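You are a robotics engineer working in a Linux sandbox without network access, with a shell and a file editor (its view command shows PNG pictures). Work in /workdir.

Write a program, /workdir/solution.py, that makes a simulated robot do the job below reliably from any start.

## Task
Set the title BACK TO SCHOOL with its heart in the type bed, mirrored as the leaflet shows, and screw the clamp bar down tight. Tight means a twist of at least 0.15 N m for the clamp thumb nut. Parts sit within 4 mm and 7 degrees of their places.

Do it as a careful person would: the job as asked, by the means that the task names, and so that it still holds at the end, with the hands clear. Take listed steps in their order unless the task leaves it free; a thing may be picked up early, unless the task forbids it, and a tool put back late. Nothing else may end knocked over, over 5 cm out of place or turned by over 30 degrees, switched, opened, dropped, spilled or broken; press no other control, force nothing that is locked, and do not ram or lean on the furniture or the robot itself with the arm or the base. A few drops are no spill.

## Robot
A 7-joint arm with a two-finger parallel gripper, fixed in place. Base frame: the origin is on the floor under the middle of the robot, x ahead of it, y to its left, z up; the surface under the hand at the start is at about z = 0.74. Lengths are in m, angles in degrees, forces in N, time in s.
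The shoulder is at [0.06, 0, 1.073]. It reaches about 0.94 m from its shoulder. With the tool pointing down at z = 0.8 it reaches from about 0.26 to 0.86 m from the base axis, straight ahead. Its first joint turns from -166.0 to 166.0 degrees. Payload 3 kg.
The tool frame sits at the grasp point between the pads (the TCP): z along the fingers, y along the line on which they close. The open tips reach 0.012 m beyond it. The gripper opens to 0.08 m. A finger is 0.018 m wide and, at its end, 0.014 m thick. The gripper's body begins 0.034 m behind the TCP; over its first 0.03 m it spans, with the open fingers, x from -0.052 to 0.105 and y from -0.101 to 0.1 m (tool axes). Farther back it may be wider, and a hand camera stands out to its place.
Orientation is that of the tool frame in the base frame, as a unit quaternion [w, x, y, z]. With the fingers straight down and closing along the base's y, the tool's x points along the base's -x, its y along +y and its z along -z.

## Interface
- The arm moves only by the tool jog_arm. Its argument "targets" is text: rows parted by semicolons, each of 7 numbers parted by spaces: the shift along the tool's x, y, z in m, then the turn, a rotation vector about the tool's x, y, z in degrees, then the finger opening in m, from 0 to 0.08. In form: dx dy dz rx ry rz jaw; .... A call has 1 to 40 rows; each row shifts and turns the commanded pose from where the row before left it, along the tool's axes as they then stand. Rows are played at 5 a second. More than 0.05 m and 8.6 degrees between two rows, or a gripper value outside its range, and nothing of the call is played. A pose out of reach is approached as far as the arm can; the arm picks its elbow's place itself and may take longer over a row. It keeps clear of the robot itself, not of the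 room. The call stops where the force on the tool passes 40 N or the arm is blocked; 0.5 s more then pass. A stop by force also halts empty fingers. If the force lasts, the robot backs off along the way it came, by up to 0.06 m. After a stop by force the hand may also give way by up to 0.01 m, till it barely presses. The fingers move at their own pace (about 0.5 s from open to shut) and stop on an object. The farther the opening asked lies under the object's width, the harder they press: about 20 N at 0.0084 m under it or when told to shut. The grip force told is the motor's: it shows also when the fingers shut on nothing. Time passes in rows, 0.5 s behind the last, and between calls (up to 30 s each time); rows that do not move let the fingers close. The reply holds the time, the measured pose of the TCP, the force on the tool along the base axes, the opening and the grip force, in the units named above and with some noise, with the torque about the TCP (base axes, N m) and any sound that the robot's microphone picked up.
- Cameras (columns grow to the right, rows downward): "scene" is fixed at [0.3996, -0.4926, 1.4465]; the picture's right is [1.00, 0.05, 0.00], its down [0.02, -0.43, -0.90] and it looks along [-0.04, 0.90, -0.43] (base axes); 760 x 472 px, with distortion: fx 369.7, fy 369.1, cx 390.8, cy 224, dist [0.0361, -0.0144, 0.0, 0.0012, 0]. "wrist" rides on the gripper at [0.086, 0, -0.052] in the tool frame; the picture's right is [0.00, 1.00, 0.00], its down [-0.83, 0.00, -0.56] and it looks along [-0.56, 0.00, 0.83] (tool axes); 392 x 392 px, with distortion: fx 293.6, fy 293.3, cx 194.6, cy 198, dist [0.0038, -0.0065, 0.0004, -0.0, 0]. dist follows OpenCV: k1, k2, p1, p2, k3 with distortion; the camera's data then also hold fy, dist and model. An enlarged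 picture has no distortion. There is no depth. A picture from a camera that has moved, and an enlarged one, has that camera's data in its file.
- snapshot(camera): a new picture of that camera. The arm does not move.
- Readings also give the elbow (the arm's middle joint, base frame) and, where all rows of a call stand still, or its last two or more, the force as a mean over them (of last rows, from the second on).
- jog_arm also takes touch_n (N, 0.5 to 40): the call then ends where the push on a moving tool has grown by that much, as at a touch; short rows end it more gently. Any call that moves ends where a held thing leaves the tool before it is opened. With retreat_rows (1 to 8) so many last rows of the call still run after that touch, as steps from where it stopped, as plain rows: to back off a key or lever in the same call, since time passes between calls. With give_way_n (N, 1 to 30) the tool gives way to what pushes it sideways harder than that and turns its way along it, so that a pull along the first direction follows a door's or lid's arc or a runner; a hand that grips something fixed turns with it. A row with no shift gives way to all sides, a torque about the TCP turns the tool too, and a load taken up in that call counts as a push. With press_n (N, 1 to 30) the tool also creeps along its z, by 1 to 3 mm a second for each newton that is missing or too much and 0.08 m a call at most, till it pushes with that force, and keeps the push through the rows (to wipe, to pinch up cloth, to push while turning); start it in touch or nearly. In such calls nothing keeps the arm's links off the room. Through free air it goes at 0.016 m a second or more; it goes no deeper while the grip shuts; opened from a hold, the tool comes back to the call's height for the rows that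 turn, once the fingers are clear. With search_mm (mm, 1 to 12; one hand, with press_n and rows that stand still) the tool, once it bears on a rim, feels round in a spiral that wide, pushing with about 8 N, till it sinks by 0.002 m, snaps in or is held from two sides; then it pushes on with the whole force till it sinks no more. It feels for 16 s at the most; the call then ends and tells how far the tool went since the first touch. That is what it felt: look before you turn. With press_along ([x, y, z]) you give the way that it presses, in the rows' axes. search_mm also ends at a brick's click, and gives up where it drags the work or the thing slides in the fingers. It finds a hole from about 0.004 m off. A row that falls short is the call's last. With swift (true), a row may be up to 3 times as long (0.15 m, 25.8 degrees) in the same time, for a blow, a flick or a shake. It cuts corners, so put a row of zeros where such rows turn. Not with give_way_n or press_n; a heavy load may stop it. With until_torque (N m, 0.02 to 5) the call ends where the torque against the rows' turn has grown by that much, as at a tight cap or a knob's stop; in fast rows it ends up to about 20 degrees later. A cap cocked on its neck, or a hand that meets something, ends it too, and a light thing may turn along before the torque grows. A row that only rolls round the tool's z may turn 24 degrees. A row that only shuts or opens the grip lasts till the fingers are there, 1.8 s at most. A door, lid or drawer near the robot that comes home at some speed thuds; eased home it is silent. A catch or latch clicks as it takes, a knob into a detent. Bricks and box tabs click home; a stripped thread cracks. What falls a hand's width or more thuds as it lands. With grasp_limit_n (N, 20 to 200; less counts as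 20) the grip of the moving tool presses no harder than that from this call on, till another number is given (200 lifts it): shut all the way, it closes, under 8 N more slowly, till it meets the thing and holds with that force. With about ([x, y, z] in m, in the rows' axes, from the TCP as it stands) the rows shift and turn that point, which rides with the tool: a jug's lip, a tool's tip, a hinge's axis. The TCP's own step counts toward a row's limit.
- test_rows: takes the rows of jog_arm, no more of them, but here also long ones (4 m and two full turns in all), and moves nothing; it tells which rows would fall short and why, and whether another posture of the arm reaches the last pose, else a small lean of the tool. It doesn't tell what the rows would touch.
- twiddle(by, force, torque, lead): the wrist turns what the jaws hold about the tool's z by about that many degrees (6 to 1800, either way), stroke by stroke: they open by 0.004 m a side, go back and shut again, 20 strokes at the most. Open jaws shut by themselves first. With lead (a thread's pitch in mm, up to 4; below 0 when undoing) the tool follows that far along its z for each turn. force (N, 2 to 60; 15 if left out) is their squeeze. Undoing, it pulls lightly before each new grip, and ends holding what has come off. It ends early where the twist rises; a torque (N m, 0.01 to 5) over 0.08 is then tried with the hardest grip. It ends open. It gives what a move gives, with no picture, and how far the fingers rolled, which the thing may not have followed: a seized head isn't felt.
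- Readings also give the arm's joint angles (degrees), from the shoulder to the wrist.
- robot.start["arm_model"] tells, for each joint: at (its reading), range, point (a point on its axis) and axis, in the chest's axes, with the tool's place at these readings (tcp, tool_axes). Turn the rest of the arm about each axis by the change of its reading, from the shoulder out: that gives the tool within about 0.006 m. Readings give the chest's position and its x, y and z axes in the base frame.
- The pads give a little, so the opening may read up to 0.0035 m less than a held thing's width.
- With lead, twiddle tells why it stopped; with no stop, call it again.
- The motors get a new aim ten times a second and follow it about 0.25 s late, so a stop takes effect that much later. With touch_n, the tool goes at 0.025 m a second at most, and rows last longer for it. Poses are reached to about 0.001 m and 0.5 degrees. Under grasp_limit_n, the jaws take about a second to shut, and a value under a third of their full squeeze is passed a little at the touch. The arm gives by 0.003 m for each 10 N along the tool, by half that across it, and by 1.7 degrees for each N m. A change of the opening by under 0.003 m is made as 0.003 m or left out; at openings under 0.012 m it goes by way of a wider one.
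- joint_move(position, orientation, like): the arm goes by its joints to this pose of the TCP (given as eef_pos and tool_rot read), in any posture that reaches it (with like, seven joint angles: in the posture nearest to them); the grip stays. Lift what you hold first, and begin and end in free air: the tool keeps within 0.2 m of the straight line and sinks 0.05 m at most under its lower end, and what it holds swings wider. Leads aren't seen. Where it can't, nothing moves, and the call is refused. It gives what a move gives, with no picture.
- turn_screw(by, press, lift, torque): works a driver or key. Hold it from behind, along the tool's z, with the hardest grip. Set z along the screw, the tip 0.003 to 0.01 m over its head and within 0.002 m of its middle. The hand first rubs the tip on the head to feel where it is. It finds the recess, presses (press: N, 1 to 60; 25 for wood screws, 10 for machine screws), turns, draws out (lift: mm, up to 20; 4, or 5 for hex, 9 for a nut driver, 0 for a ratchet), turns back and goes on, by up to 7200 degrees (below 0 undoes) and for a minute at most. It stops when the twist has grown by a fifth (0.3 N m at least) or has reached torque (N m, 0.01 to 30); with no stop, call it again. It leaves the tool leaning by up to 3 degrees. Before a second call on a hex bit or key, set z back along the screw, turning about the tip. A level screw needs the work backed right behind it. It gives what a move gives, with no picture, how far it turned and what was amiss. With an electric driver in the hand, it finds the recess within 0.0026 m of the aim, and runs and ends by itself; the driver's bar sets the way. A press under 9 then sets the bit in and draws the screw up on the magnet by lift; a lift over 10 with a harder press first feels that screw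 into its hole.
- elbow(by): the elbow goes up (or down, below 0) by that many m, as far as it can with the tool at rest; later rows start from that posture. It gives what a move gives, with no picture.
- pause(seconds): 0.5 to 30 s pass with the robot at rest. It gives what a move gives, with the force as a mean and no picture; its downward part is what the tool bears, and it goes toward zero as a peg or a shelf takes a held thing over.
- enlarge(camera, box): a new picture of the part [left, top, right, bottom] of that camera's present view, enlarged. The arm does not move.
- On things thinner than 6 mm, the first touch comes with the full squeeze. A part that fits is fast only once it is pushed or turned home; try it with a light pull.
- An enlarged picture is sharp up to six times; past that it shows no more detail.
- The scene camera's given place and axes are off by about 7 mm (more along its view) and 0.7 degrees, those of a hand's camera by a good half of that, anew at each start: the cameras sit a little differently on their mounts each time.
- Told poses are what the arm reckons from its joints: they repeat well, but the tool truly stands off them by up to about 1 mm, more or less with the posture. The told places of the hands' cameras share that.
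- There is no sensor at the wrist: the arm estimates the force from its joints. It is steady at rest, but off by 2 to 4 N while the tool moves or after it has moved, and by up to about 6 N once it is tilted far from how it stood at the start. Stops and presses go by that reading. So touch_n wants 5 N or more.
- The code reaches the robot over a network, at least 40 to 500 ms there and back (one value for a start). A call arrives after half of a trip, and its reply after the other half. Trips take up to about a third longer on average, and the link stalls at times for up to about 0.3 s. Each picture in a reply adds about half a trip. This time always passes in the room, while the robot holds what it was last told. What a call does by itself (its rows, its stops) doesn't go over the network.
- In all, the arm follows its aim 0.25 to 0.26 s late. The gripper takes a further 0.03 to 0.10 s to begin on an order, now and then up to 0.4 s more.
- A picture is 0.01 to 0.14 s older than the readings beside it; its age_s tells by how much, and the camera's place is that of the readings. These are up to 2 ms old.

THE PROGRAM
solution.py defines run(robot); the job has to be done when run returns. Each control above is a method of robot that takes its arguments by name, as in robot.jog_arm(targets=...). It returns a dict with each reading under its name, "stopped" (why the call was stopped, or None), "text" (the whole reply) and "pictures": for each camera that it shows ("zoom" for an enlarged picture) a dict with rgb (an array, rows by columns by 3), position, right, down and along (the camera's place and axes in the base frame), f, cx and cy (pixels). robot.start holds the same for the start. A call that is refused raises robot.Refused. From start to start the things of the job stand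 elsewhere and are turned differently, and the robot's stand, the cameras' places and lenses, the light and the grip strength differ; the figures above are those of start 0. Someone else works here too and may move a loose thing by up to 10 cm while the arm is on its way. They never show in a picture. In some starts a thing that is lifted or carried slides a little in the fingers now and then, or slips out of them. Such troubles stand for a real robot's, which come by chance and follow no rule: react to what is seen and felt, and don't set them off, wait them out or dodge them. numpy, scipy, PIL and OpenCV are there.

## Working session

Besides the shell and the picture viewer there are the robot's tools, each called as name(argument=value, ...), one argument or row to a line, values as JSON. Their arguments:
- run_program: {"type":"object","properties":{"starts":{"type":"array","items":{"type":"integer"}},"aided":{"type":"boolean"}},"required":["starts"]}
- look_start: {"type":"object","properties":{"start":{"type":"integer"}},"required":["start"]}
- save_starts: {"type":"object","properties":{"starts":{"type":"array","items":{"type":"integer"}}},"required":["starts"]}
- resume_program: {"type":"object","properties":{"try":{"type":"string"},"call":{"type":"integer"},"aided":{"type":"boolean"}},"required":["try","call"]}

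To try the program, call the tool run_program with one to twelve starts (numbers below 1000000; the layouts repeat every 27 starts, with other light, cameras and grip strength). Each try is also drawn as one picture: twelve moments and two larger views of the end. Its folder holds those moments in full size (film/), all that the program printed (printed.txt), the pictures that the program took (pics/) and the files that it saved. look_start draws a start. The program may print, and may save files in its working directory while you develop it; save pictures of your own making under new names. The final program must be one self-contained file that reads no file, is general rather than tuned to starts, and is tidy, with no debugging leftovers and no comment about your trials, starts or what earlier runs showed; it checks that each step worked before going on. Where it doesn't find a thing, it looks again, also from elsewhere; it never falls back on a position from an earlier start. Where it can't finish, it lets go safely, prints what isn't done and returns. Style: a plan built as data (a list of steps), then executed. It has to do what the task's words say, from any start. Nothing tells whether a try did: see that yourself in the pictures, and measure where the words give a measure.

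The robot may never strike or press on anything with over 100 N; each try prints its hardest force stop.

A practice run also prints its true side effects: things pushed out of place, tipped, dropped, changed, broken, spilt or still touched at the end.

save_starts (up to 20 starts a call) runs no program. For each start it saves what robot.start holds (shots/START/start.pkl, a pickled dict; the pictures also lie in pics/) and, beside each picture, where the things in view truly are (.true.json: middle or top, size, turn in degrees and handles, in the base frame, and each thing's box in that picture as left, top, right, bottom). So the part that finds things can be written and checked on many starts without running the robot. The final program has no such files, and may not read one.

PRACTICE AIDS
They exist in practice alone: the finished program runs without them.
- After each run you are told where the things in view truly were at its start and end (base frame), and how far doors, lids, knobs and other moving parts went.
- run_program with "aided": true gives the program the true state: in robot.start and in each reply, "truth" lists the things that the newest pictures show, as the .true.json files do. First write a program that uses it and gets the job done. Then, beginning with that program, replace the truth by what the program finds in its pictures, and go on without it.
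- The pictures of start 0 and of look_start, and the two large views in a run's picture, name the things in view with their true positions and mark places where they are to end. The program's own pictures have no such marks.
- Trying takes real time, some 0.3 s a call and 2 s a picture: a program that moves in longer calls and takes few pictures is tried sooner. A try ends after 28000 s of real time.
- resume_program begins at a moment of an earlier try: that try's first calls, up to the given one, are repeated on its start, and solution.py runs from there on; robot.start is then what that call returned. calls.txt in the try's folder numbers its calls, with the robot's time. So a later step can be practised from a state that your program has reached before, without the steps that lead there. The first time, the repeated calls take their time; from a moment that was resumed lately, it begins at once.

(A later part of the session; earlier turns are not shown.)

run_program(
  starts=[138,140,146,153,156,139,145,147,149,150,159,160],
  aided=true,
)

```text
start 138: the program crashed; ended at 389 s after 245 calls; force stops 0; side effects: type s7 is still touched; picture: runs/025_start138/film.png
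truly, at the start (base frame, m): steel type bed middle [0.401, 0.417, 0.758], turned 47.0 degrees; letter b type block middle [0.488, 0.546, 0.758], turned 62.0 degrees; letter a type block middle [0.764, 0.371, 0.758], turned 140.0 degrees; letter c type block middle [0.547, 0.512, 0.758], turned -108.0 degrees; letter k type block middle [0.279, 0.577, 0.758], turned 132.0 degrees; heart type block middle [0.585, 0.243, 0.755], turned -83.0 degrees; letter t type block middle [0.74, 0.176, 0.752], turned 143.0 degrees; letter o type block middle [0.385, 0.543, 0.758], turned 80.0 degrees; letter s type block middle [0.732, 0.511, 0.758], turned -165.0 degrees; letter c type block middle [0.276, 0.464, 0.752], turned -36.0 degrees; letter h type block middle [0.776, 0.222, 0.755], turned 82.0 degrees; letter o type block middle [0.21, 0.643, 0.758], turned 95.0 degrees; letter o type block middle [0.538, 0.411, 0.758], turned -53.0 degrees; letter l type block middle [0.407, 0.622, 0.758], turned 70.0 degrees; black clamp bar middle [0.562, 0.582, 0.752], turned -33.0 degrees; clamp thumb nut middle [0.643, 0.608, 0.751], turned -131.0 degrees
truly, at the end (base frame, m): steel type bed middle [0.401, 0.417, 0.758], turned 47.0 degrees; letter b type block middle [0.426, 0.475, 0.768], turned 47.0 degrees; letter a type block middle [0.414, 0.461, 0.767], turned 47.0 degrees; letter c type block middle [0.547, 0.512, 0.758], turned -107.0 degrees; letter k type block middle [0.388, 0.434, 0.766], turned 47.0 degrees; heart type block middle [0.374, 0.419, 0.766], turned 47.0 degrees; letter t type block middle [0.361, 0.404, 0.765], turned 47.0 degrees; letter o type block middle [0.347, 0.39, 0.764], turned 48.0 degrees; letter s type block middle [0.729, 0.511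, 0.792], turned -165.0 degrees; letter c type block middle [0.401, 0.447, 0.767], turned 47.0 degrees; letter h type block middle [0.776, 0.222, 0.755], turned 82.0 degrees; letter o type block middle [0.595, 0.434, 0.758], turned -53.0 degrees; letter l type block middle [0.407, 0.622, 0.758], turned 70.0 degrees; black clamp bar middle [0.562, 0.582, 0.752], turned -33.0 degrees; clamp thumb nut middle [0.755, 0.46, 0.751], turned -96.0 degrees; teal project board middle [0.537, 0.537, 0.746], turned -45.0 degrees
Traceback (most recent call last):
  File "solution.py", line 1954, in run
    if not achieve(job, step):
           ~~~~~~~^^^^^^^^^^^
  File "solution.py", line 1943, in achieve
    if attempt(job, step):
       ~~~~~~~^^^^^^^^^^^
  File "solution.py", line 1934, in attempt
    step.action(job, *step.arguments)
    ~~~~~~~~~~~^^^^^^^^^^^^^^^^^^^^^^
  File "solution.py", line 1722, in set_block
    self.fetch(block, self.ready_grips(place, (half - 10.8, 0, 20), ((0, 0), (0.6, 180))))
    ~~~~~~~~~~^^^^^^^^^^^^^^^^^^^^^^^^^^^^^^^^^^^^^^^^^^^^^^^^^^^^^^^^^^^^^^^^^^^^^^^^^^^^
  File "solution.py", line 1485, in fetch
    self.set_down(ready_grips)
    ~~~~~~~~~~~~~^^^^^^^^^^^^^
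  File "solution.py", line 1564, in set_down
    for tool in itertools.islice(places, 12):
                ~~~~~~~~~~~~~~~~^^^^^^^^^^^^
  File "solution.py", line 1200, in resting_places
    and self.room(tool, opening, [thing]) > 0 and handy(part)):
                                                  ~~~~~^^^^^^
  File "solution.py", line 1185, in handy
    tools = [levelled(part, 45) @ twin @ next_grip for twin in thing.shape.twins for next_grip in next_grips]
             ~~~~~~~~~~~~~~~~~~~~~~~~~~^~~~~~~~~~~
ValueError: setting an array element with a sequence. The requested array has an inhomogeneous shape after 1 dimensions. The detected shape was (2,) + inhomogeneous part.

start 140: the program crashed; ended at 102 s after 61 calls; force stops 0; side effects: type b0 is still touched; picture: runs/025_start140/film.png
truly, at the start (base frame, m): steel type bed middle [0.326, 0.404, 0.758], turned -135.0 degrees; letter b type block middle [0.402, 0.771, 0.758], turned -12.0 degrees; letter a type block middle [0.434, 0.355, 0.758], turned -157.0 degrees; letter c type block middle [0.503, 0.44, 0.758], turned 137.0 degrees; letter k type block middle [0.202, 0.611, 0.758], turned -50.0 degrees; heart type block middle [0.533, 0.285, 0.758], turned -150.0 degrees; letter t type block middle [0.72, 0.208, 0.749], turned 121.0 degrees; letter o type block middle [0.332, 0.559, 0.758], turned 175.0 degrees; letter s type block middle [0.554, 0.544, 0.758], turned 150.0 degrees; letter c type block middle [0.224, 0.484, 0.752], turned 82.0 degrees; letter h type block middle [0.504, 0.12, 0.752], turned 28.0 degrees; letter o type block middle [0.123, 0.631, 0.754], turned 155.0 degrees; letter o type block middle [0.658, 0.162, 0.756], turned -105.0 degrees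; letter l type block middle [0.366, 0.735, 0.758], turned 98.0 degrees; black clamp bar middle [0.482, 0.537, 0.759], turned -45.0 degrees; clamp thumb nut middle [0.476, 0.613, 0.751], turned -62.0 degrees
truly, at the end (base frame, m): steel type bed middle [0.326, 0.404, 0.758], turned -135.0 degrees; letter b type block middle [0.401, 0.767, 0.792], turned -11.0 degrees; letter a type block middle [0.434, 0.355, 0.758], turned -157.0 degrees; letter k type block middle [0.202, 0.611, 0.758], turned -50.0 degrees; letter o type block middle [0.332, 0.559, 0.758], turned 175.0 degrees; letter c type block middle [0.224, 0.484, 0.752], turned 82.0 degrees; letter h type block middle [0.504, 0.12, 0.752], turned 28.0 degrees; letter o type block middle [0.123, 0.631, 0.754], turned 155.0 degrees; letter l type block middle [0.366, 0.735, 0.758], turned 98.0 degrees; letter n type block middle [0.214, 0.734, 0.758], turned -45.0 degrees; letter e type block middle [0.168, 0.688, 0.758], turned -45.0 degrees; teal project board middle [0.475, 0.53, 0.746], turned -45.0 degrees; title stamp leaflet middle [0.661, 0.732, 0.873], turned -45.0 degrees
Traceback (most recent call last):
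  File "solution.py", line 1954, in run
    if not achieve(job, step):
           ~~~~~~~^^^^^^^^^^^
  File "solution.py", line 1943, in achieve
    if attempt(job, step):
       ~~~~~~~^^^^^^^^^^^
  File "solution.py", line 1934, in attempt
    step.action(job, *step.arguments)
    ~~~~~~~~~~~^^^^^^^^^^^^^^^^^^^^^^
  File "solution.py", line 1722, in set_block
    self.fetch(block, self.ready_grips(place, (half - 10.8, 0, 20), ((0, 0), (0.6, 180))))
    ~~~~~~~~~~^^^^^^^^^^^^^^^^^^^^^^^^^^^^^^^^^^^^^^^^^^^^^^^^^^^^^^^^^^^^^^^^^^^^^^^^^^^^
  File "solution.py", line 1485, in fetch
    self.set_down(ready_grips)
    ~~~~~~~~~~~~~^^^^^^^^^^^^^
  File "solution.py", line 1564, in set_down
    for tool in itertools.islice(places, 12):
                ~~~~~~~~~~~~~~~~^^^^^^^^^^^^
  File "solution.py", line 1200, in resting_places
    and self.room(tool, opening, [thing]) > 0 and handy(part)):
                                                  ~~~~~^^^^^^
  File "solution.py", line 1185, in handy
    tools = [levelled(part, 45) @ twin @ next_grip for twin in thing.shape.twins for next_grip in next_grips]
             ~~~~~~~~~~~~~~~~~~~~~~~~~~^~~~~~~~~~~
ValueError: setting an array element with a sequence. The requested array has an inhomogeneous shape after 1 dimensions. The detected shape was (2,) + inhomogeneous part.

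start 146: the program crashed; ended at 102 s after 61 calls; force stops 0; side effects: type b0 is still touched; picture: runs/025_start146/film.png
truly, at the start (base frame, m): steel type bed middle [0.538, 0.441, 0.761], turned -42.0 degrees; letter b type block middle [0.583, 0.609, 0.758], turned -158.0 degrees; letter a type block middle [0.766, 0.097, 0.752], turned -43.0 degrees; letter c type block middle [0.665, 0.354, 0.758], turned -45.0 degrees; letter k type block middle [0.321, 0.581, 0.758], turned -80.0 degrees; heart type block middle [0.607, 0.274, 0.758], turned -54.0 degrees; letter t type block middle [0.391, 0.308, 0.752], turned -2.0 degrees; letter o type block middle [0.298, 0.53, 0.755], turned 168.0 degrees; letter s type block middle [0.689, 0.435, 0.758], turned -16.0 degrees; letter c type block middle [0.254, 0.586, 0.756], turned 90.0 degrees; letter h type block middle [0.704, 0.274, 0.758], turned -173.0 degrees; letter o type block middle [0.373, 0.627, 0.758], turned -42.0 degrees; letter o type block middle [0.826, 0.243, 0.758], turned -108.0 degrees; letter l type block middle [0.551, 0.644, 0.758], turned -179.0 degrees; black clamp bar middle [0.747, 0.498, 0.752], turned 149.0 degrees; clamp thumb nut middle [0.578, 0.543, 0.751], turned 160.0 degrees
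truly, at the end (base frame, m): steel type bed middle [0.538, 0.441, 0.761], turned -42.0 degrees; letter b type block middle [0.582, 0.609, 0.792], turned -158.0 degrees; letter a type block middle [0.766, 0.097, 0.752], turned -43.0 degrees; letter c type block middle [0.665, 0.354, 0.758], turned -45.0 degrees; letter k type block middle [0.321, 0.581, 0.758], turned -80.0 degrees; heart type block middle [0.607, 0.274, 0.758], turned -54.0 degrees; letter o type block middle [0.298, 0.53, 0.755], turned 168.0 degrees; letter s type block middle [0.689, 0.435, 0.758], turned -16.0 degrees; letter c type block middle [0.254, 0.586, 0.756], turned 89.0 degrees; letter h type block middle [0.704, 0.274, 0.758], turned -173.0 degrees; letter o type block middle [0.373, 0.627, 0.758], turned -42.0 degrees; letter o type block middle [0.826, 0.243, 0.758], turned -108.0 degrees; letter l type block middle [0.551, 0.644, 0.758], turned -179.0 degrees; black clamp bar middle [0.747, 0.498, 0.752], turned 149.0 degrees; clamp thumb nut middle [0.578, 0.543, 0.751], turned 160.0 degrees; clamp thumb nut middle [0.624, 0.513, 0.751], turned 66.0 degrees
Traceback (most recent call last):
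  File "solution.py", line 1954, in run
    if not achieve(job, step):
           ~~~~~~~^^^^^^^^^^^
  File "solution.py", line 1943, in achieve
    if attempt(job, step):
       ~~~~~~~^^^^^^^^^^^
  File "solution.py", line 1934, in attempt
    step.action(job, *step.arguments)
    ~~~~~~~~~~~^^^^^^^^^^^^^^^^^^^^^^
  File "solution.py", line 1722, in set_block
    self.fetch(block, self.ready_grips(place, (half - 10.8, 0, 20), ((0, 0), (0.6, 180))))
    ~~~~~~~~~~^^^^^^^^^^^^^^^^^^^^^^^^^^^^^^^^^^^^^^^^^^^^^^^^^^^^^^^^^^^^^^^^^^^^^^^^^^^^
  File "solution.py", line 1485, in fetch
    self.set_down(ready_grips)
    ~~~~~~~~~~~~~^^^^^^^^^^^^^
  File "solution.py", line 1564, in set_down
    for tool in itertools.islice(places, 12):
                ~~~~~~~~~~~~~~~~^^^^^^^^^^^^
  File "solution.py", line 1200, in resting_places
    and self.room(tool, opening, [thing]) > 0 and handy(part)):
                                                  ~~~~~^^^^^^
  File "solution.py", line 1185, in handy
    tools = [levelled(part, 45) @ twin @ next_grip for twin in thing.shape.twins for next_grip in next_grips]
             ~~~~~~~~~~~~~~~~~~~~~~~~~~^~~~~~~~~~~
ValueError: setting an array element with a sequence. The requested array has an inhomogeneous shape after 1 dimensions. The detected shape was (2,) + inhomogeneous part.

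start 153: the program crashed; ended at 127 s after 83 calls; force stops 0; side effects: type a1 is still touched; picture: runs/025_start153/film.png
truly, at the start (base frame, m): steel type bed middle [0.451, 0.424, 0.759], turned -96.0 degrees; letter b type block middle [0.402, 0.68, 0.758], turned -133.0 degrees; letter a type block middle [0.785, 0.237, 0.756], turned -75.0 degrees; letter c type block middle [0.56, 0.56, 0.758], turned 139.0 degrees; letter k type block middle [0.238, 0.614, 0.758], turned -30.0 degrees; heart type block middle [0.39, 0.241, 0.752], turned -162.0 degrees; letter t type block middle [0.692, 0.189, 0.758], turned -42.0 degrees; letter o type block middle [0.25, 0.555, 0.752], turned 156.0 degrees; letter s type block middle [0.682, 0.474, 0.758], turned -29.0 degrees; letter c type block middle [0.307, 0.658, 0.758], turned 70.0 degrees; letter h type block middle [0.682, 0.298, 0.758], turned 77.0 degrees; letter o type block middle [0.213, 0.423, 0.752], turned 90.0 degrees; letter o type block middle [0.75, 0.379, 0.758], turned -1.0 degrees; letter l type block middle [0.389, 0.629, 0.758], turned -45.0 degrees; black clamp bar middle [0.465, 0.736, 0.752], turned -61.0 degrees; clamp thumb nut middle [0.583, 0.652, 0.751], turned -33.0 degrees
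truly, at the end (base frame, m): steel type bed middle [0.451, 0.424, 0.759], turned -96.0 degrees; letter b type block middle [0.466, 0.362, 0.766], turned -96.0 degrees; letter a type block middle [0.787, 0.237, 0.792], turned -75.0 degrees; letter c type block middle [0.56, 0.56, 0.758], turned 139.0 degrees; letter k type block middle [0.238, 0.614, 0.758], turned -30.0 degrees; heart type block middle [0.39, 0.241, 0.752], turned -162.0 degrees; letter t type block middle [0.692, 0.189, 0.758], turned -42.0 degrees; letter o type block middle [0.25, 0.555, 0.752], turned 156.0 degrees; letter s type block middle [0.682, 0.474, 0.758], turned -29.0 degrees; letter c type block middle [0.307, 0.658, 0.758], turned 70.0 degrees; letter h type block middle [0.682, 0.298, 0.758], turned 77.0 degrees; letter o type block middle [0.213, 0.423, 0.752], turned 90.0 degrees; letter o type block middle [0.75, 0.379, 0.758], turned -1.0 degrees; letter l type block middle [0.383, 0.53, 0.758], turned -35.0 degrees; black clamp bar middle [0.465, 0.736, 0.752], turned -61.0 degrees; clamp thumb nut middle [0.583, 0.652, 0.751], turned -33.0 degrees
Traceback (most recent call last):
  File "solution.py", line 1954, in run
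    if not achieve(job, step):
           ~~~~~~~^^^^^^^^^^^
  File "solution.py", line 1943, in achieve
    if attempt(job, step):
       ~~~~~~~^^^^^^^^^^^
  File "solution.py", line 1934, in attempt
    step.action(job, *step.arguments)
    ~~~~~~~~~~~^^^^^^^^^^^^^^^^^^^^^^
  File "solution.py", line 1722, in set_block
    self.fetch(block, self.ready_grips(place, (half - 10.8, 0, 20), ((0, 0), (0.6, 180))))
    ~~~~~~~~~~^^^^^^^^^^^^^^^^^^^^^^^^^^^^^^^^^^^^^^^^^^^^^^^^^^^^^^^^^^^^^^^^^^^^^^^^^^^^
  File "solution.py", line 1485, in fetch
    self.set_down(ready_grips)
    ~~~~~~~~~~~~~^^^^^^^^^^^^^
  File "solution.py", line 1564, in set_down
    for tool in itertools.islice(places, 12):
                ~~~~~~~~~~~~~~~~^^^^^^^^^^^^
  File "solution.py", line 1200, in resting_places
    and self.room(tool, opening, [thing]) > 0 and handy(part)):
                                                  ~~~~~^^^^^^
  File "solution.py", line 1185, in handy
    tools = [levelled(part, 45) @ twin @ next_grip for twin in thing.shape.twins for next_grip in next_grips]
             ~~~~~~~~~~~~~~~~~~~~~~~~~~^~~~~~~~~~~
ValueError: setting an array element with a sequence. The requested array has an inhomogeneous shape after 1 dimensions. The detected shape was (2,) + inhomogeneous part.

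start 156: the program ran to its end; ended at 1094 s after 545 calls; force stops 0; side effects: none; picture: runs/025_start156/film.png
truly, at the start (base frame, m): steel type bed middle [0.341, 0.43, 0.759], turned -39.0 degrees; letter b type block middle [0.459, 0.499, 0.758], turned 25.0 degrees; letter a type block middle [0.473, 0.115, 0.752], turned -127.0 degrees; letter c type block middle [0.578, 0.508, 0.758], turned -140.0 degrees; letter k type block middle [0.25, 0.581, 0.758], turned 117.0 degrees; heart type block middle [0.532, 0.228, 0.755], turned 171.0 degrees; letter t type block middle [0.689, 0.25, 0.758], turned -176.0 degrees; letter o type block middle [0.169, 0.495, 0.752], turned -63.0 degrees; letter s type block middle [0.558, 0.588, 0.758], turned -37.0 degrees; letter c type block middle [0.198, 0.444, 0.752], turned 137.0 degrees; letter h type block middle [0.519, 0.406, 0.758], turned -151.0 degrees; letter o type block middle [0.267, 0.669, 0.758], turned 158.0 degrees; letter o type block middle [0.627, 0.285, 0.758], turned -78.0 degrees; letter l type block middle [0.42, 0.658, 0.758], turned 141.0 degrees; black clamp bar middle [0.624, 0.407, 0.752], turned 134.0 degrees; clamp thumb nut middle [0.349, 0.624, 0.751], turned 125.0 degrees
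truly, at the end (base frame, m): steel type bed middle [0.34, 0.43, 0.759], turned -40.0 degrees; letter b type block middle [0.398, 0.407, 0.769], turned -40.0 degrees; letter a type block middle [0.384, 0.419, 0.769], turned -40.0 degrees; letter c type block middle [0.35, 0.394, 0.765], turned -40.0 degrees; letter k type block middle [0.355, 0.443, 0.769], turned -40.0 degrees; heart type block middle [0.34, 0.456, 0.768], turned -40.0 degrees; letter t type block middle [0.324, 0.469, 0.768], turned -40.0 degrees; letter o type block middle [0.309, 0.482, 0.768], turned -40.0 degrees; letter s type block middle [0.362, 0.384, 0.765], turned -40.0 degrees; letter c type block middle [0.369, 0.431, 0.769], turned -40.0 degrees; letter h type block middle [0.335, 0.406, 0.765], turned -40.0 degrees; letter o type block middle [0.32, 0.419, 0.765], turned 140.0 degrees; letter o type block middle [0.306, 0.431, 0.765], turned -40.0 degrees; letter l type block middle [0.292, 0.443, 0.765], turned -40.0 degrees; black clamp bar middle [0.339, 0.429, 0.767], turned 140.0 degrees; clamp thumb nut middle [0.421, 0.362, 0.771], turned -162.0 degrees
The title is set and clamped.

start 139: the program crashed; ended at 204 s after 97 calls; force stops 0; side effects: type b0 is still touched; picture: runs/025_start139/film.png
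truly, at the start (base frame, m): steel type bed middle [0.453, 0.297, 0.759], turned 2.0 degrees; letter b type block middle [0.54, 0.637, 0.758], turned -176.0 degrees; letter a type block middle [0.58, 0.201, 0.758], turned 175.0 degrees; letter c type block middle [0.607, 0.508, 0.758], turned 89.0 degrees; letter k type block middle [0.263, 0.492, 0.755], turned 92.0 degrees; heart type block middle [0.668, 0.092, 0.755], turned -86.0 degrees; letter t type block middle [0.798, 0.26, 0.758], turned 58.0 degrees; letter o type block middle [0.287, 0.554, 0.758], turned -124.0 degrees; letter s type block middle [0.751, 0.389, 0.758], turned -135.0 degrees; letter c type block middle [0.342, 0.456, 0.758], turned 78.0 degrees; letter h type block middle [0.729, 0.03, 0.752], turned 128.0 degrees; letter o type block middle [0.33, 0.598, 0.758], turned -127.0 degrees; letter o type block middle [0.784, 0.155, 0.758], turned 93.0 degrees; letter l type block middle [0.42, 0.601, 0.758], turned -120.0 degrees; black clamp bar middle [0.58, 0.438, 0.759], turned -45.0 degrees; clamp thumb nut middle [0.546, 0.571, 0.751], turned -133.0 degrees
truly, at the end (base frame, m): steel type bed middle [0.453, 0.297, 0.759], turned 2.0 degrees; letter b type block middle [0.539, 0.637, 0.793], turned -176.0 degrees; letter a type block middle [0.58, 0.201, 0.758], turned 175.0 degrees; letter c type block middle [0.607, 0.508, 0.758], turned 89.0 degrees; letter k type block middle [0.263, 0.492, 0.755], turned 92.0 degrees; heart type block middle [0.668, 0.092, 0.755], turned -86.0 degrees; letter t type block middle [0.798, 0.26, 0.758], turned 58.0 degrees; letter o type block middle [0.287, 0.554, 0.758], turned -124.0 degrees; letter s type block middle [0.751, 0.389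, 0.758], turned -135.0 degrees; letter c type block middle [0.342, 0.456, 0.758], turned 78.0 degrees; letter h type block middle [0.729, 0.03, 0.752], turned 128.0 degrees; letter o type block middle [0.33, 0.598, 0.758], turned -127.0 degrees; letter o type block middle [0.784, 0.155, 0.758], turned 93.0 degrees; letter l type block middle [0.42, 0.601, 0.758], turned -120.0 degrees; black clamp bar middle [0.58, 0.438, 0.759], turned -45.0 degrees; clamp thumb nut middle [0.546, 0.571, 0.751], turned -133.0 degrees
Traceback (most recent call last):
  File "solution.py", line 1954, in run
    if not achieve(job, step):
           ~~~~~~~^^^^^^^^^^^
  File "solution.py", line 1943, in achieve
    if attempt(job, step):
       ~~~~~~~^^^^^^^^^^^
  File "solution.py", line 1934, in attempt
    step.action(job, *step.arguments)
    ~~~~~~~~~~~^^^^^^^^^^^^^^^^^^^^^^
  File "solution.py", line 1722, in set_block
    self.fetch(block, self.ready_grips(place, (half - 10.8, 0, 20), ((0, 0), (0.6, 180))))
    ~~~~~~~~~~^^^^^^^^^^^^^^^^^^^^^^^^^^^^^^^^^^^^^^^^^^^^^^^^^^^^^^^^^^^^^^^^^^^^^^^^^^^^
  File "solution.py", line 1485, in fetch
    self.set_down(ready_grips)
    ~~~~~~~~~~~~~^^^^^^^^^^^^^
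  File "solution.py", line 1564, in set_down
    for tool in itertools.islice(places, 12):
                ~~~~~~~~~~~~~~~~^^^^^^^^^^^^
  File "solution.py", line 1200, in resting_places
    and self.room(tool, opening, [thing]) > 0 and handy(part)):
                                                  ~~~~~^^^^^^
  File "solution.py", line 1185, in handy
    tools = [levelled(part, 45) @ twin @ next_grip for twin in thing.shape.twins for next_grip in next_grips]
             ~~~~~~~~~~~~~~~~~~~~~~~~~~^~~~~~~~~~~
ValueError: setting an array element with a sequence. The requested array has an inhomogeneous shape after 1 dimensions. The detected shape was (2,) + inhomogeneous part.

start 145: the program crashed; ended at 93 s after 61 calls; force stops 0; side effects: type b0 is still touched; picture: runs/025_start145/film.png
truly, at the start (base frame, m): steel type bed middle [0.505, 0.304, 0.759], turned 82.0 degrees; letter b type block middle [0.633, 0.532, 0.758], turned -71.0 degrees; letter a type block middle [0.744, 0.056, 0.752], turned 111.0 degrees; letter c type block middle [0.641, 0.468, 0.758], turned -29.0 degrees; letter k type block middle [0.342, 0.53, 0.758], turned -59.0 degrees; heart type block middle [0.417, 0.165, 0.752], turned 44.0 degrees; letter t type block middle [0.605, 0.026, 0.752], turned -49.0 degrees; letter o type block middle [0.405, 0.443, 0.758], turned -131.0 degrees; letter s type block middle [0.704, 0.402, 0.758], turned 57.0 degrees; letter c type block middle [0.281, 0.502, 0.758], turned -160.0 degrees; letter h type block middle [0.765, 0.264, 0.758], turned -167.0 degrees; letter o type block middle [0.314, 0.634, 0.758], turned -45.0 degrees; letter o type block middle [0.625, 0.134, 0.755], turned -77.0 degrees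; letter l type block middle [0.398, 0.627, 0.758], turned -59.0 degrees; black clamp bar middle [0.544, 0.474, 0.759], turned -45.0 degrees; clamp thumb nut middle [0.704, 0.455, 0.751], turned 48.0 degrees
truly, at the end (base frame, m): steel type bed middle [0.505, 0.304, 0.759], turned 82.0 degrees; letter b type block middle [0.633, 0.533, 0.793], turned -71.0 degrees; letter a type block middle [0.744, 0.056, 0.752], turned 111.0 degrees; letter c type block middle [0.641, 0.468, 0.758], turned -29.0 degrees; letter k type block middle [0.342, 0.53, 0.758], turned -59.0 degrees; heart type block middle [0.417, 0.165, 0.752], turned 44.0 degrees; letter t type block middle [0.605, 0.026, 0.752], turned -49.0 degrees; letter o type block middle [0.405, 0.443, 0.758], turned -131.0 degrees; letter s type block middle [0.704, 0.402, 0.758], turned 57.0 degrees; letter c type block middle [0.281, 0.502, 0.758], turned -160.0 degrees; letter h type block middle [0.765, 0.264, 0.758], turned -167.0 degrees; letter o type block middle [0.314, 0.634, 0.758], turned -45.0 degrees; letter o type block middle [0.625, 0.134, 0.755], turned -77.0 degrees; letter l type block middle [0.398, 0.627, 0.758], turned -59.0 degrees; black clamp bar middle [0.544, 0.474, 0.759], turned -45.0 degrees; clamp thumb nut middle [0.704, 0.455, 0.751], turned 48.0 degrees
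Traceback (most recent call last):
  File "solution.py", line 1954, in run
    if not achieve(job, step):
           ~~~~~~~^^^^^^^^^^^
  File "solution.py", line 1943, in achieve
    if attempt(job, step):
       ~~~~~~~^^^^^^^^^^^
  File "solution.py", line 1934, in attempt
    step.action(job, *step.arguments)
    ~~~~~~~~~~~^^^^^^^^^^^^^^^^^^^^^^
  File "solution.py", line 1722, in set_block
    self.fetch(block, self.ready_grips(place, (half - 10.8, 0, 20), ((0, 0), (0.6, 180))))
    ~~~~~~~~~~^^^^^^^^^^^^^^^^^^^^^^^^^^^^^^^^^^^^^^^^^^^^^^^^^^^^^^^^^^^^^^^^^^^^^^^^^^^^
  File "solution.py", line 1485, in fetch
    self.set_down(ready_grips)
    ~~~~~~~~~~~~~^^^^^^^^^^^^^
  File "solution.py", line 1564, in set_down
    for tool in itertools.islice(places, 12):
                ~~~~~~~~~~~~~~~~^^^^^^^^^^^^
  File "solution.py", line 1200, in resting_places
    and self.room(tool, opening, [thing]) > 0 and handy(part)):
                                                  ~~~~~^^^^^^
  File "solution.py", line 1185, in handy
    tools = [levelled(part, 45) @ twin @ next_grip for twin in thing.shape.twins for next_grip in next_grips]
             ~~~~~~~~~~~~~~~~~~~~~~~~~~^~~~~~~~~~~
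ValueError: setting an array element with a sequence. The requested array has an inhomogeneous shape after 1 dimensions. The detected shape was (2,) + inhomogeneous part.

start 147: the program ran to its end; ended at 1063 s after 548 calls; force stops 0; side effects: none; picture: runs/025_start147/film.png
truly, at the start (base frame, m): steel type bed middle [0.503, -0.08, 0.759], turned -1.0 degrees; letter b type block middle [0.753, 0.096, 0.758], turned -82.0 degrees; letter a type block middle [0.498, -0.495, 0.752], turned -80.0 degrees; letter c type block middle [0.709, -0.219, 0.758], turned 151.0 degrees; letter k type block middle [0.554, 0.06, 0.758], turned -73.0 degrees; heart type block middle [0.415, -0.356, 0.752], turned 70.0 degrees; letter t type block middle [0.4, -0.177, 0.752], turned -159.0 degrees; letter o type block middle [0.486, 0.191, 0.755], turned 56.0 degrees; letter s type block middle [0.78, -0.115, 0.758], turned 0.0 degrees; letter c type block middle [0.486, 0.15, 0.755], turned 92.0 degrees; letter h type block middle [0.607, -0.473, 0.758], turned -146.0 degrees; letter o type block middle [0.605, 0.058, 0.758], turned -29.0 degrees; letter o type block middle [0.587, -0.159, 0.758], turned 162.0 degrees; letter l type block middle [0.744, -0.123, 0.758], turned -77.0 degrees; black clamp bar middle [0.67, -0.1, 0.759], turned -90.0 degrees; clamp thumb nut middle [0.674, 0.069, 0.751], turned 90.0 degrees
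truly, at the end (base frame, m): steel type bed middle [0.502, -0.079, 0.759], turned -2.0 degrees; letter b type block middle [0.562, -0.06, 0.768], turned -2.0 degrees; letter a type block middle [0.544, -0.059, 0.767], turned -2.0 degrees; letter c type block middle [0.532, -0.102, 0.767], turned -2.0 degrees; letter k type block middle [0.506, -0.058, 0.767], turned -2.0 degrees; heart type block middle [0.486, -0.057, 0.766], turned -2.0 degrees; letter t type block middle [0.466, -0.057, 0.766], turned -2.0 degrees; letter o type block middle [0.474, -0.1, 0.766], turned -1.0 degrees; letter s type block middle [0.548, -0.102, 0.768], turned -2.0 degrees; letter c type block middle [0.525, -0.059, 0.767], turned -2.0 degrees; letter h type block middle [0.513, -0.101, 0.767], turned -2.0 degrees; letter o type block middle [0.493, -0.1, 0.766], turned -1.0 degrees; letter o type block middle [0.446, -0.056, 0.766], turned 178.0 degrees; letter l type block middle [0.455, -0.099, 0.766], turned -1.0 degrees; black clamp bar middle [0.502, -0.079, 0.767], turned 178.0 degrees; clamp thumb nut middle [0.608, -0.083, 0.773], turned -26.0 degrees
set O in the long pocket: the fingers met something on their way in
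inspect the work: out of place: bar, nut
The title is set and clamped.

start 149: the program crashed; ended at 529 s after 345 calls; force stops 0; side effects: type bar is still touched; picture: runs/025_start149/film.png
truly, at the start (base frame, m): steel type bed middle [0.407, 0.477, 0.761], turned -45.0 degrees; letter b type block middle [0.297, 0.689, 0.758], turned 154.0 degrees; letter a type block middle [0.629, 0.139, 0.752], turned 163.0 degrees; letter c type block middle [0.564, 0.482, 0.758], turned 133.0 degrees; letter k type block middle [0.288, 0.602, 0.758], turned -46.0 degrees; heart type block middle [0.71, 0.29, 0.758], turned -137.0 degrees; letter t type block middle [0.371, 0.211, 0.752], turned 121.0 degrees; letter o type block middle [0.15, 0.537, 0.752], turned 120.0 degrees; letter s type block middle [0.569, 0.375, 0.758], turned 26.0 degrees; letter c type block middle [0.214, 0.684, 0.758], turned -172.0 degrees; letter h type block middle [0.625, 0.236, 0.758], turned 162.0 degrees; letter o type block middle [0.246, 0.504, 0.752], turned -17.0 degrees; letter o type block middle [0.353, 0.4, 0.754], turned 5.0 degrees; letter l type block middle [0.402, 0.707, 0.758], turned -89.0 degrees; black clamp bar middle [0.665, 0.489, 0.752], turned 127.0 degrees; clamp thumb nut middle [0.506, 0.657, 0.751], turned -147.0 degrees
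truly, at the end (base frame, m): steel type bed middle [0.407, 0.477, 0.761], turned -45.0 degrees; letter b type block middle [0.464, 0.45, 0.769], turned -45.0 degrees; letter a type block middle [0.451, 0.463, 0.769], turned -45.0 degrees; letter c type block middle [0.438, 0.477, 0.769], turned -45.0 degrees; letter k type block middle [0.425, 0.49, 0.769], turned -45.0 degrees; heart type block middle [0.41, 0.504, 0.769], turned -45.0 degrees; letter t type block middle [0.396, 0.519, 0.769], turned -45.0 degrees; letter o type block middle [0.373, 0.481, 0.769], turned 135.0 degrees; letter s type block middle [0.426, 0.429, 0.769], turned -45.0 degrees; letter c type block middle [0.414, 0.441, 0.769], turned -45.0 degrees; letter h type block middle [0.4, 0.454, 0.769], turned -45.0 degrees; letter o type block middle [0.387, 0.468, 0.769], turned 135.0 degrees; letter o type block middle [0.382, 0.532, 0.769], turned -45.0 degrees; letter l type block middle [0.359, 0.495, 0.769], turned -45.0 degrees; black clamp bar middle [0.666, 0.486, 0.787], turned 127.0 degrees; clamp thumb nut middle [0.623, 0.392, 0.751], turned 177.0 degrees
Traceback (most recent call last):
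  File "solution.py", line 1954, in run
    if not achieve(job, step):
           ~~~~~~~^^^^^^^^^^^
  File "solution.py", line 1943, in achieve
    if attempt(job, step):
       ~~~~~~~^^^^^^^^^^^
  File "solution.py", line 1934, in attempt
    step.action(job, *step.arguments)
    ~~~~~~~~~~~^^^^^^^^^^^^^^^^^^^^^^
  File "solution.py", line 1775, in lay_bar
    self.fetch(BAR, [(0, BAR_GRIP)])
    ~~~~~~~~~~^^^^^^^^^^^^^^^^^^^^^^
  File "solution.py", line 1485, in fetch
    self.set_down(ready_grips)
    ~~~~~~~~~~~~~^^^^^^^^^^^^^
  File "solution.py", line 1564, in set_down
    for tool in itertools.islice(places, 12):
                ~~~~~~~~~~~~~~~~^^^^^^^^^^^^
  File "solution.py", line 1200, in resting_places
    and self.room(tool, opening, [thing]) > 0 and handy(part)):
                                                  ~~~~~^^^^^^
  File "solution.py", line 1185, in handy
    tools = [levelled(part, 45) @ twin @ next_grip for twin in thing.shape.twins for next_grip in next_grips]
             ~~~~~~~~~~~~~~~~~~~~~~~~~~^~~~~~~~~~~
ValueError: setting an array element with a sequence. The requested array has an inhomogeneous shape after 1 dimensions. The detected shape was (2,) + inhomogeneous part.

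start 150: the program crashed; ended at 119 s after 61 calls; force stops 0; side effects: type b0 is still touched; picture: runs/025_start150/film.png
truly, at the start (base frame, m): steel type bed middle [0.499, 0.414, 0.759], turned 46.0 degrees; letter b type block middle [0.61, 0.646, 0.758], turned 106.0 degrees; letter a type block middle [0.714, 0.284, 0.758], turned -173.0 degrees; letter c type block middle [0.507, 0.596, 0.758], turned 15.0 degrees; letter k type block middle [0.431, 0.601, 0.758], turned -116.0 degrees; heart type block middle [0.591, 0.254, 0.752], turned 93.0 degrees; letter t type block middle [0.534, 0.278, 0.752], turned -35.0 degrees; letter o type block middle [0.4, 0.568, 0.758], turned 114.0 degrees; letter s type block middle [0.736, 0.479, 0.758], turned 121.0 degrees; letter c type block middle [0.371, 0.497, 0.752], turned 170.0 degrees; letter h type block middle [0.75, 0.412, 0.758], turned -80.0 degrees; letter o type block middle [0.436, 0.525, 0.758], turned -87.0 degrees; letter o type block middle [0.882, 0.263, 0.752], turned 15.0 degrees; letter l type block middle [0.402, 0.71, 0.758], turned -51.0 degrees; black clamp bar middle [0.58, 0.58, 0.759], turned -45.0 degrees; clamp thumb nut middle [0.429, 0.668, 0.751], turned 29.0 degrees
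truly, at the end (base frame, m): steel type bed middle [0.499, 0.414, 0.759], turned 46.0 degrees; letter b type block middle [0.606, 0.645, 0.792], turned 106.0 degrees; letter c type block middle [0.507, 0.596, 0.758], turned 15.0 degrees; letter k type block middle [0.431, 0.601, 0.758], turned -116.0 degrees; heart type block middle [0.591, 0.254, 0.752], turned 93.0 degrees; letter t type block middle [0.534, 0.278, 0.752], turned -35.0 degrees; letter o type block middle [0.4, 0.568, 0.758], turned 114.0 degrees; letter c type block middle [0.371, 0.497, 0.752], turned 170.0 degrees; letter h type block middle [0.75, 0.412, 0.758], turned -80.0 degrees; letter o type block middle [0.436, 0.525, 0.758], turned -87.0 degrees; letter o type block middle [0.882, 0.263, 0.752], turned 15.0 degrees; letter l type block middle [0.402, 0.71, 0.758], turned -51.0 degrees; black clamp bar middle [0.58, 0.58, 0.759], turned -45.0 degrees; clamp thumb nut middle [0.429, 0.668, 0.751], turned 29.0 degrees; teal project board middle [0.573, 0.573, 0.746], turned -45.0 degrees; title stamp leaflet middle [0.767, 0.767, 0.873], turned -45.0 degrees
Traceback (most recent call last):
  File "solution.py", line 1954, in run
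    if not achieve(job, step):
           ~~~~~~~^^^^^^^^^^^
  File "solution.py", line 1943, in achieve
    if attempt(job, step):
       ~~~~~~~^^^^^^^^^^^
  File "solution.py", line 1934, in attempt
    step.action(job, *step.arguments)
    ~~~~~~~~~~~^^^^^^^^^^^^^^^^^^^^^^
  File "solution.py", line 1722, in set_block
    self.fetch(block, self.ready_grips(place, (half - 10.8, 0, 20), ((0, 0), (0.6, 180))))
    ~~~~~~~~~~^^^^^^^^^^^^^^^^^^^^^^^^^^^^^^^^^^^^^^^^^^^^^^^^^^^^^^^^^^^^^^^^^^^^^^^^^^^^
  File "solution.py", line 1485, in fetch
    self.set_down(ready_grips)
    ~~~~~~~~~~~~~^^^^^^^^^^^^^
  File "solution.py", line 1564, in set_down
    for tool in itertools.islice(places, 12):
                ~~~~~~~~~~~~~~~~^^^^^^^^^^^^
  File "solution.py", line 1200, in resting_places
    and self.room(tool, opening, [thing]) > 0 and handy(part)):
                                                  ~~~~~^^^^^^
  File "solution.py", line 1185, in handy
    tools = [levelled(part, 45) @ twin @ next_grip for twin in thing.shape.twins for next_grip in next_grips]
             ~~~~~~~~~~~~~~~~~~~~~~~~~~^~~~~~~~~~~
ValueError: setting an array element with a sequence. The requested array has an inhomogeneous shape after 1 dimensions. The detected shape was (2,) + inhomogeneous part.

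start 159: the program crashed; ended at 125 s after 61 calls; force stops 0; side effects: type b0 is still touched; picture: runs/025_start159/film.png
truly, at the start (base frame, m): steel type bed middle [0.663, 0.263, 0.761], turned 75.0 degrees; letter b type block middle [0.723, 0.428, 0.758], turned -124.0 degrees; letter a type block middle [0.66, -0.122, 0.758], turned 93.0 degrees; letter c type block middle [0.842, 0.086, 0.758], turned 21.0 degrees; letter k type block middle [0.585, 0.537, 0.755], turned -108.0 degrees; heart type block middle [0.616, -0.155, 0.751], turned 95.0 degrees; letter t type block middle [0.592, 0.099, 0.756], turned -52.0 degrees; letter o type block middle [0.584, 0.441, 0.755], turned -47.0 degrees; letter s type block middle [0.839, 0.165, 0.758], turned 119.0 degrees; letter c type block middle [0.582, 0.581, 0.754], turned -149.0 degrees; letter h type block middle [0.756, -0.1, 0.758], turned -43.0 degrees; letter o type block middle [0.689, 0.481, 0.758], turned 29.0 degrees; letter o type block middle [0.76, -0.038, 0.758], turned -168.0 degrees; letter l type block middle [0.809, 0.397, 0.758], turned -91.0 degrees; black clamp bar middle [0.855, 0.32, 0.752], turned 88.0 degrees; clamp thumb nut middle [0.811, 0.235, 0.751], turned 65.0 degrees
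truly, at the end (base frame, m): steel type bed middle [0.663, 0.263, 0.761], turned 75.0 degrees; letter b type block middle [0.723, 0.428, 0.793], turned -124.0 degrees; letter a type block middle [0.66, -0.122, 0.758], turned 93.0 degrees; letter c type block middle [0.842, 0.086, 0.758], turned 21.0 degrees; letter k type block middle [0.585, 0.537, 0.755], turned -108.0 degrees; heart type block middle [0.616, -0.155, 0.751], turned 95.0 degrees; letter t type block middle [0.592, 0.099, 0.756], turned -52.0 degrees; letter o type block middle [0.584, 0.441, 0.755], turned -47.0 degrees; letter s type block middle [0.839, 0.165, 0.758], turned 119.0 degrees; letter c type block middle [0.582, 0.581, 0.754], turned -149.0 degrees; letter h type block middle [0.756, -0.1, 0.758], turned -43.0 degrees; letter o type block middle [0.689, 0.481, 0.758], turned 29.0 degrees; letter o type block middle [0.76, -0.038, 0.758], turned -168.0 degrees; letter l type block middle [0.809, 0.397, 0.758], turned -91.0 degrees; black clamp bar middle [0.855, 0.32, 0.752], turned 88.0 degrees; clamp thumb nut middle [0.811, 0.235, 0.751], turned 65.0 degrees
Traceback (most recent call last):
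  File "solution.py", line 1954, in run
    if not achieve(job, step):
           ~~~~~~~^^^^^^^^^^^
  File "solution.py", line 1943, in achieve
    if attempt(job, step):
       ~~~~~~~^^^^^^^^^^^
  File "solution.py", line 1934, in attempt
    step.action(job, *step.arguments)
    ~~~~~~~~~~~^^^^^^^^^^^^^^^^^^^^^^
  File "solution.py", line 1722, in set_block
    self.fetch(block, self.ready_grips(place, (half - 10.8, 0, 20), ((0, 0), (0.6, 180))))
    ~~~~~~~~~~^^^^^^^^^^^^^^^^^^^^^^^^^^^^^^^^^^^^^^^^^^^^^^^^^^^^^^^^^^^^^^^^^^^^^^^^^^^^
  File "solution.py", line 1485, in fetch
    self.set_down(ready_grips)
    ~~~~~~~~~~~~~^^^^^^^^^^^^^
  File "solution.py", line 1564, in set_down
    for tool in itertools.islice(places, 12):
                ~~~~~~~~~~~~~~~~^^^^^^^^^^^^
  File "solution.py", line 1200, in resting_places
    and self.room(tool, opening, [thing]) > 0 and handy(part)):
                                                  ~~~~~^^^^^^
  File "solution.py", line 1185, in handy
    tools = [levelled(part, 45) @ twin @ next_grip for twin in thing.shape.twins for next_grip in next_grips]
             ~~~~~~~~~~~~~~~~~~~~~~~~~~^~~~~~~~~~~
ValueError: setting an array element with a sequence. The requested array has an inhomogeneous shape after 1 dimensions. The detected shape was (2,) + inhomogeneous part.

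start 160: the program ran to its end; ended at 1178 s after 536 calls; force stops 0; side effects: none; picture: runs/025_start160/film.png
truly, at the start (base frame, m): steel type bed middle [0.3, -0.513, 0.761], turned -135.0 degrees; letter b type block middle [0.457, -0.422, 0.758], turned -135.0 degrees; letter a type block middle [0.133, -0.534, 0.752], turned 4.0 degrees; letter c type block middle [0.168, -0.699, 0.758], turned 150.0 degrees; letter k type block middle [0.368, -0.172, 0.752], turned -86.0 degrees; heart type block middle [0.127, -0.786, 0.758], turned 70.0 degrees; letter t type block middle [0.205, -0.42, 0.752], turned 166.0 degrees; letter o type block middle [0.253, -0.347, 0.752], turned 78.0 degrees; letter s type block middle [0.281, -0.75, 0.758], turned -23.0 degrees; letter c type block middle [0.363, -0.258, 0.752], turned 135.0 degrees; letter h type block middle [0.031, -0.765, 0.758], turned 116.0 degrees; letter o type block middle [0.438, -0.292, 0.758], turned -21.0 degrees; letter o type block middle [0.138, -0.663, 0.758], turned 137.0 degrees; letter l type block middle [0.323, -0.682, 0.758], turned -1.0 degrees; black clamp bar middle [0.368, -0.58, 0.759], turned -135.0 degrees; clamp thumb nut middle [0.431, -0.596, 0.751], turned -101.0 degrees
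truly, at the end (base frame, m): steel type bed middle [0.298, -0.512, 0.761], turned -135.0 degrees; letter b type block middle [0.271, -0.569, 0.769], turned -135.0 degrees; letter a type block middle [0.284, -0.556, 0.769], turned -135.0 degrees; letter c type block middle [0.298, -0.543, 0.769], turned -135.0 degrees; letter k type block middle [0.311, -0.53, 0.769], turned -135.0 degrees; heart type block middle [0.325, -0.515, 0.769], turned -135.0 degrees; letter t type block middle [0.34, -0.501, 0.769], turned -135.0 degrees; letter o type block middle [0.354, -0.486, 0.769], turned -135.0 degrees; letter s type block middle [0.251, -0.531, 0.769], turned -135.0 degrees; letter c type block middle [0.262, -0.519, 0.769], turned -135.0 degrees; letter h type block middle [0.275, -0.506, 0.769], turned -135.0 degrees; letter o type block middle [0.303, -0.478, 0.769], turned -135.0 degrees; letter o type block middle [0.289, -0.492, 0.769], turned 45.0 degrees; letter l type block middle [0.315, -0.466, 0.769], turned -135.0 degrees; black clamp bar middle [0.299, -0.511, 0.769], turned -135.0 degrees; clamp thumb nut middle [0.223, -0.587, 0.772], turned -41.0 degrees
The title is set and clamped.
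```

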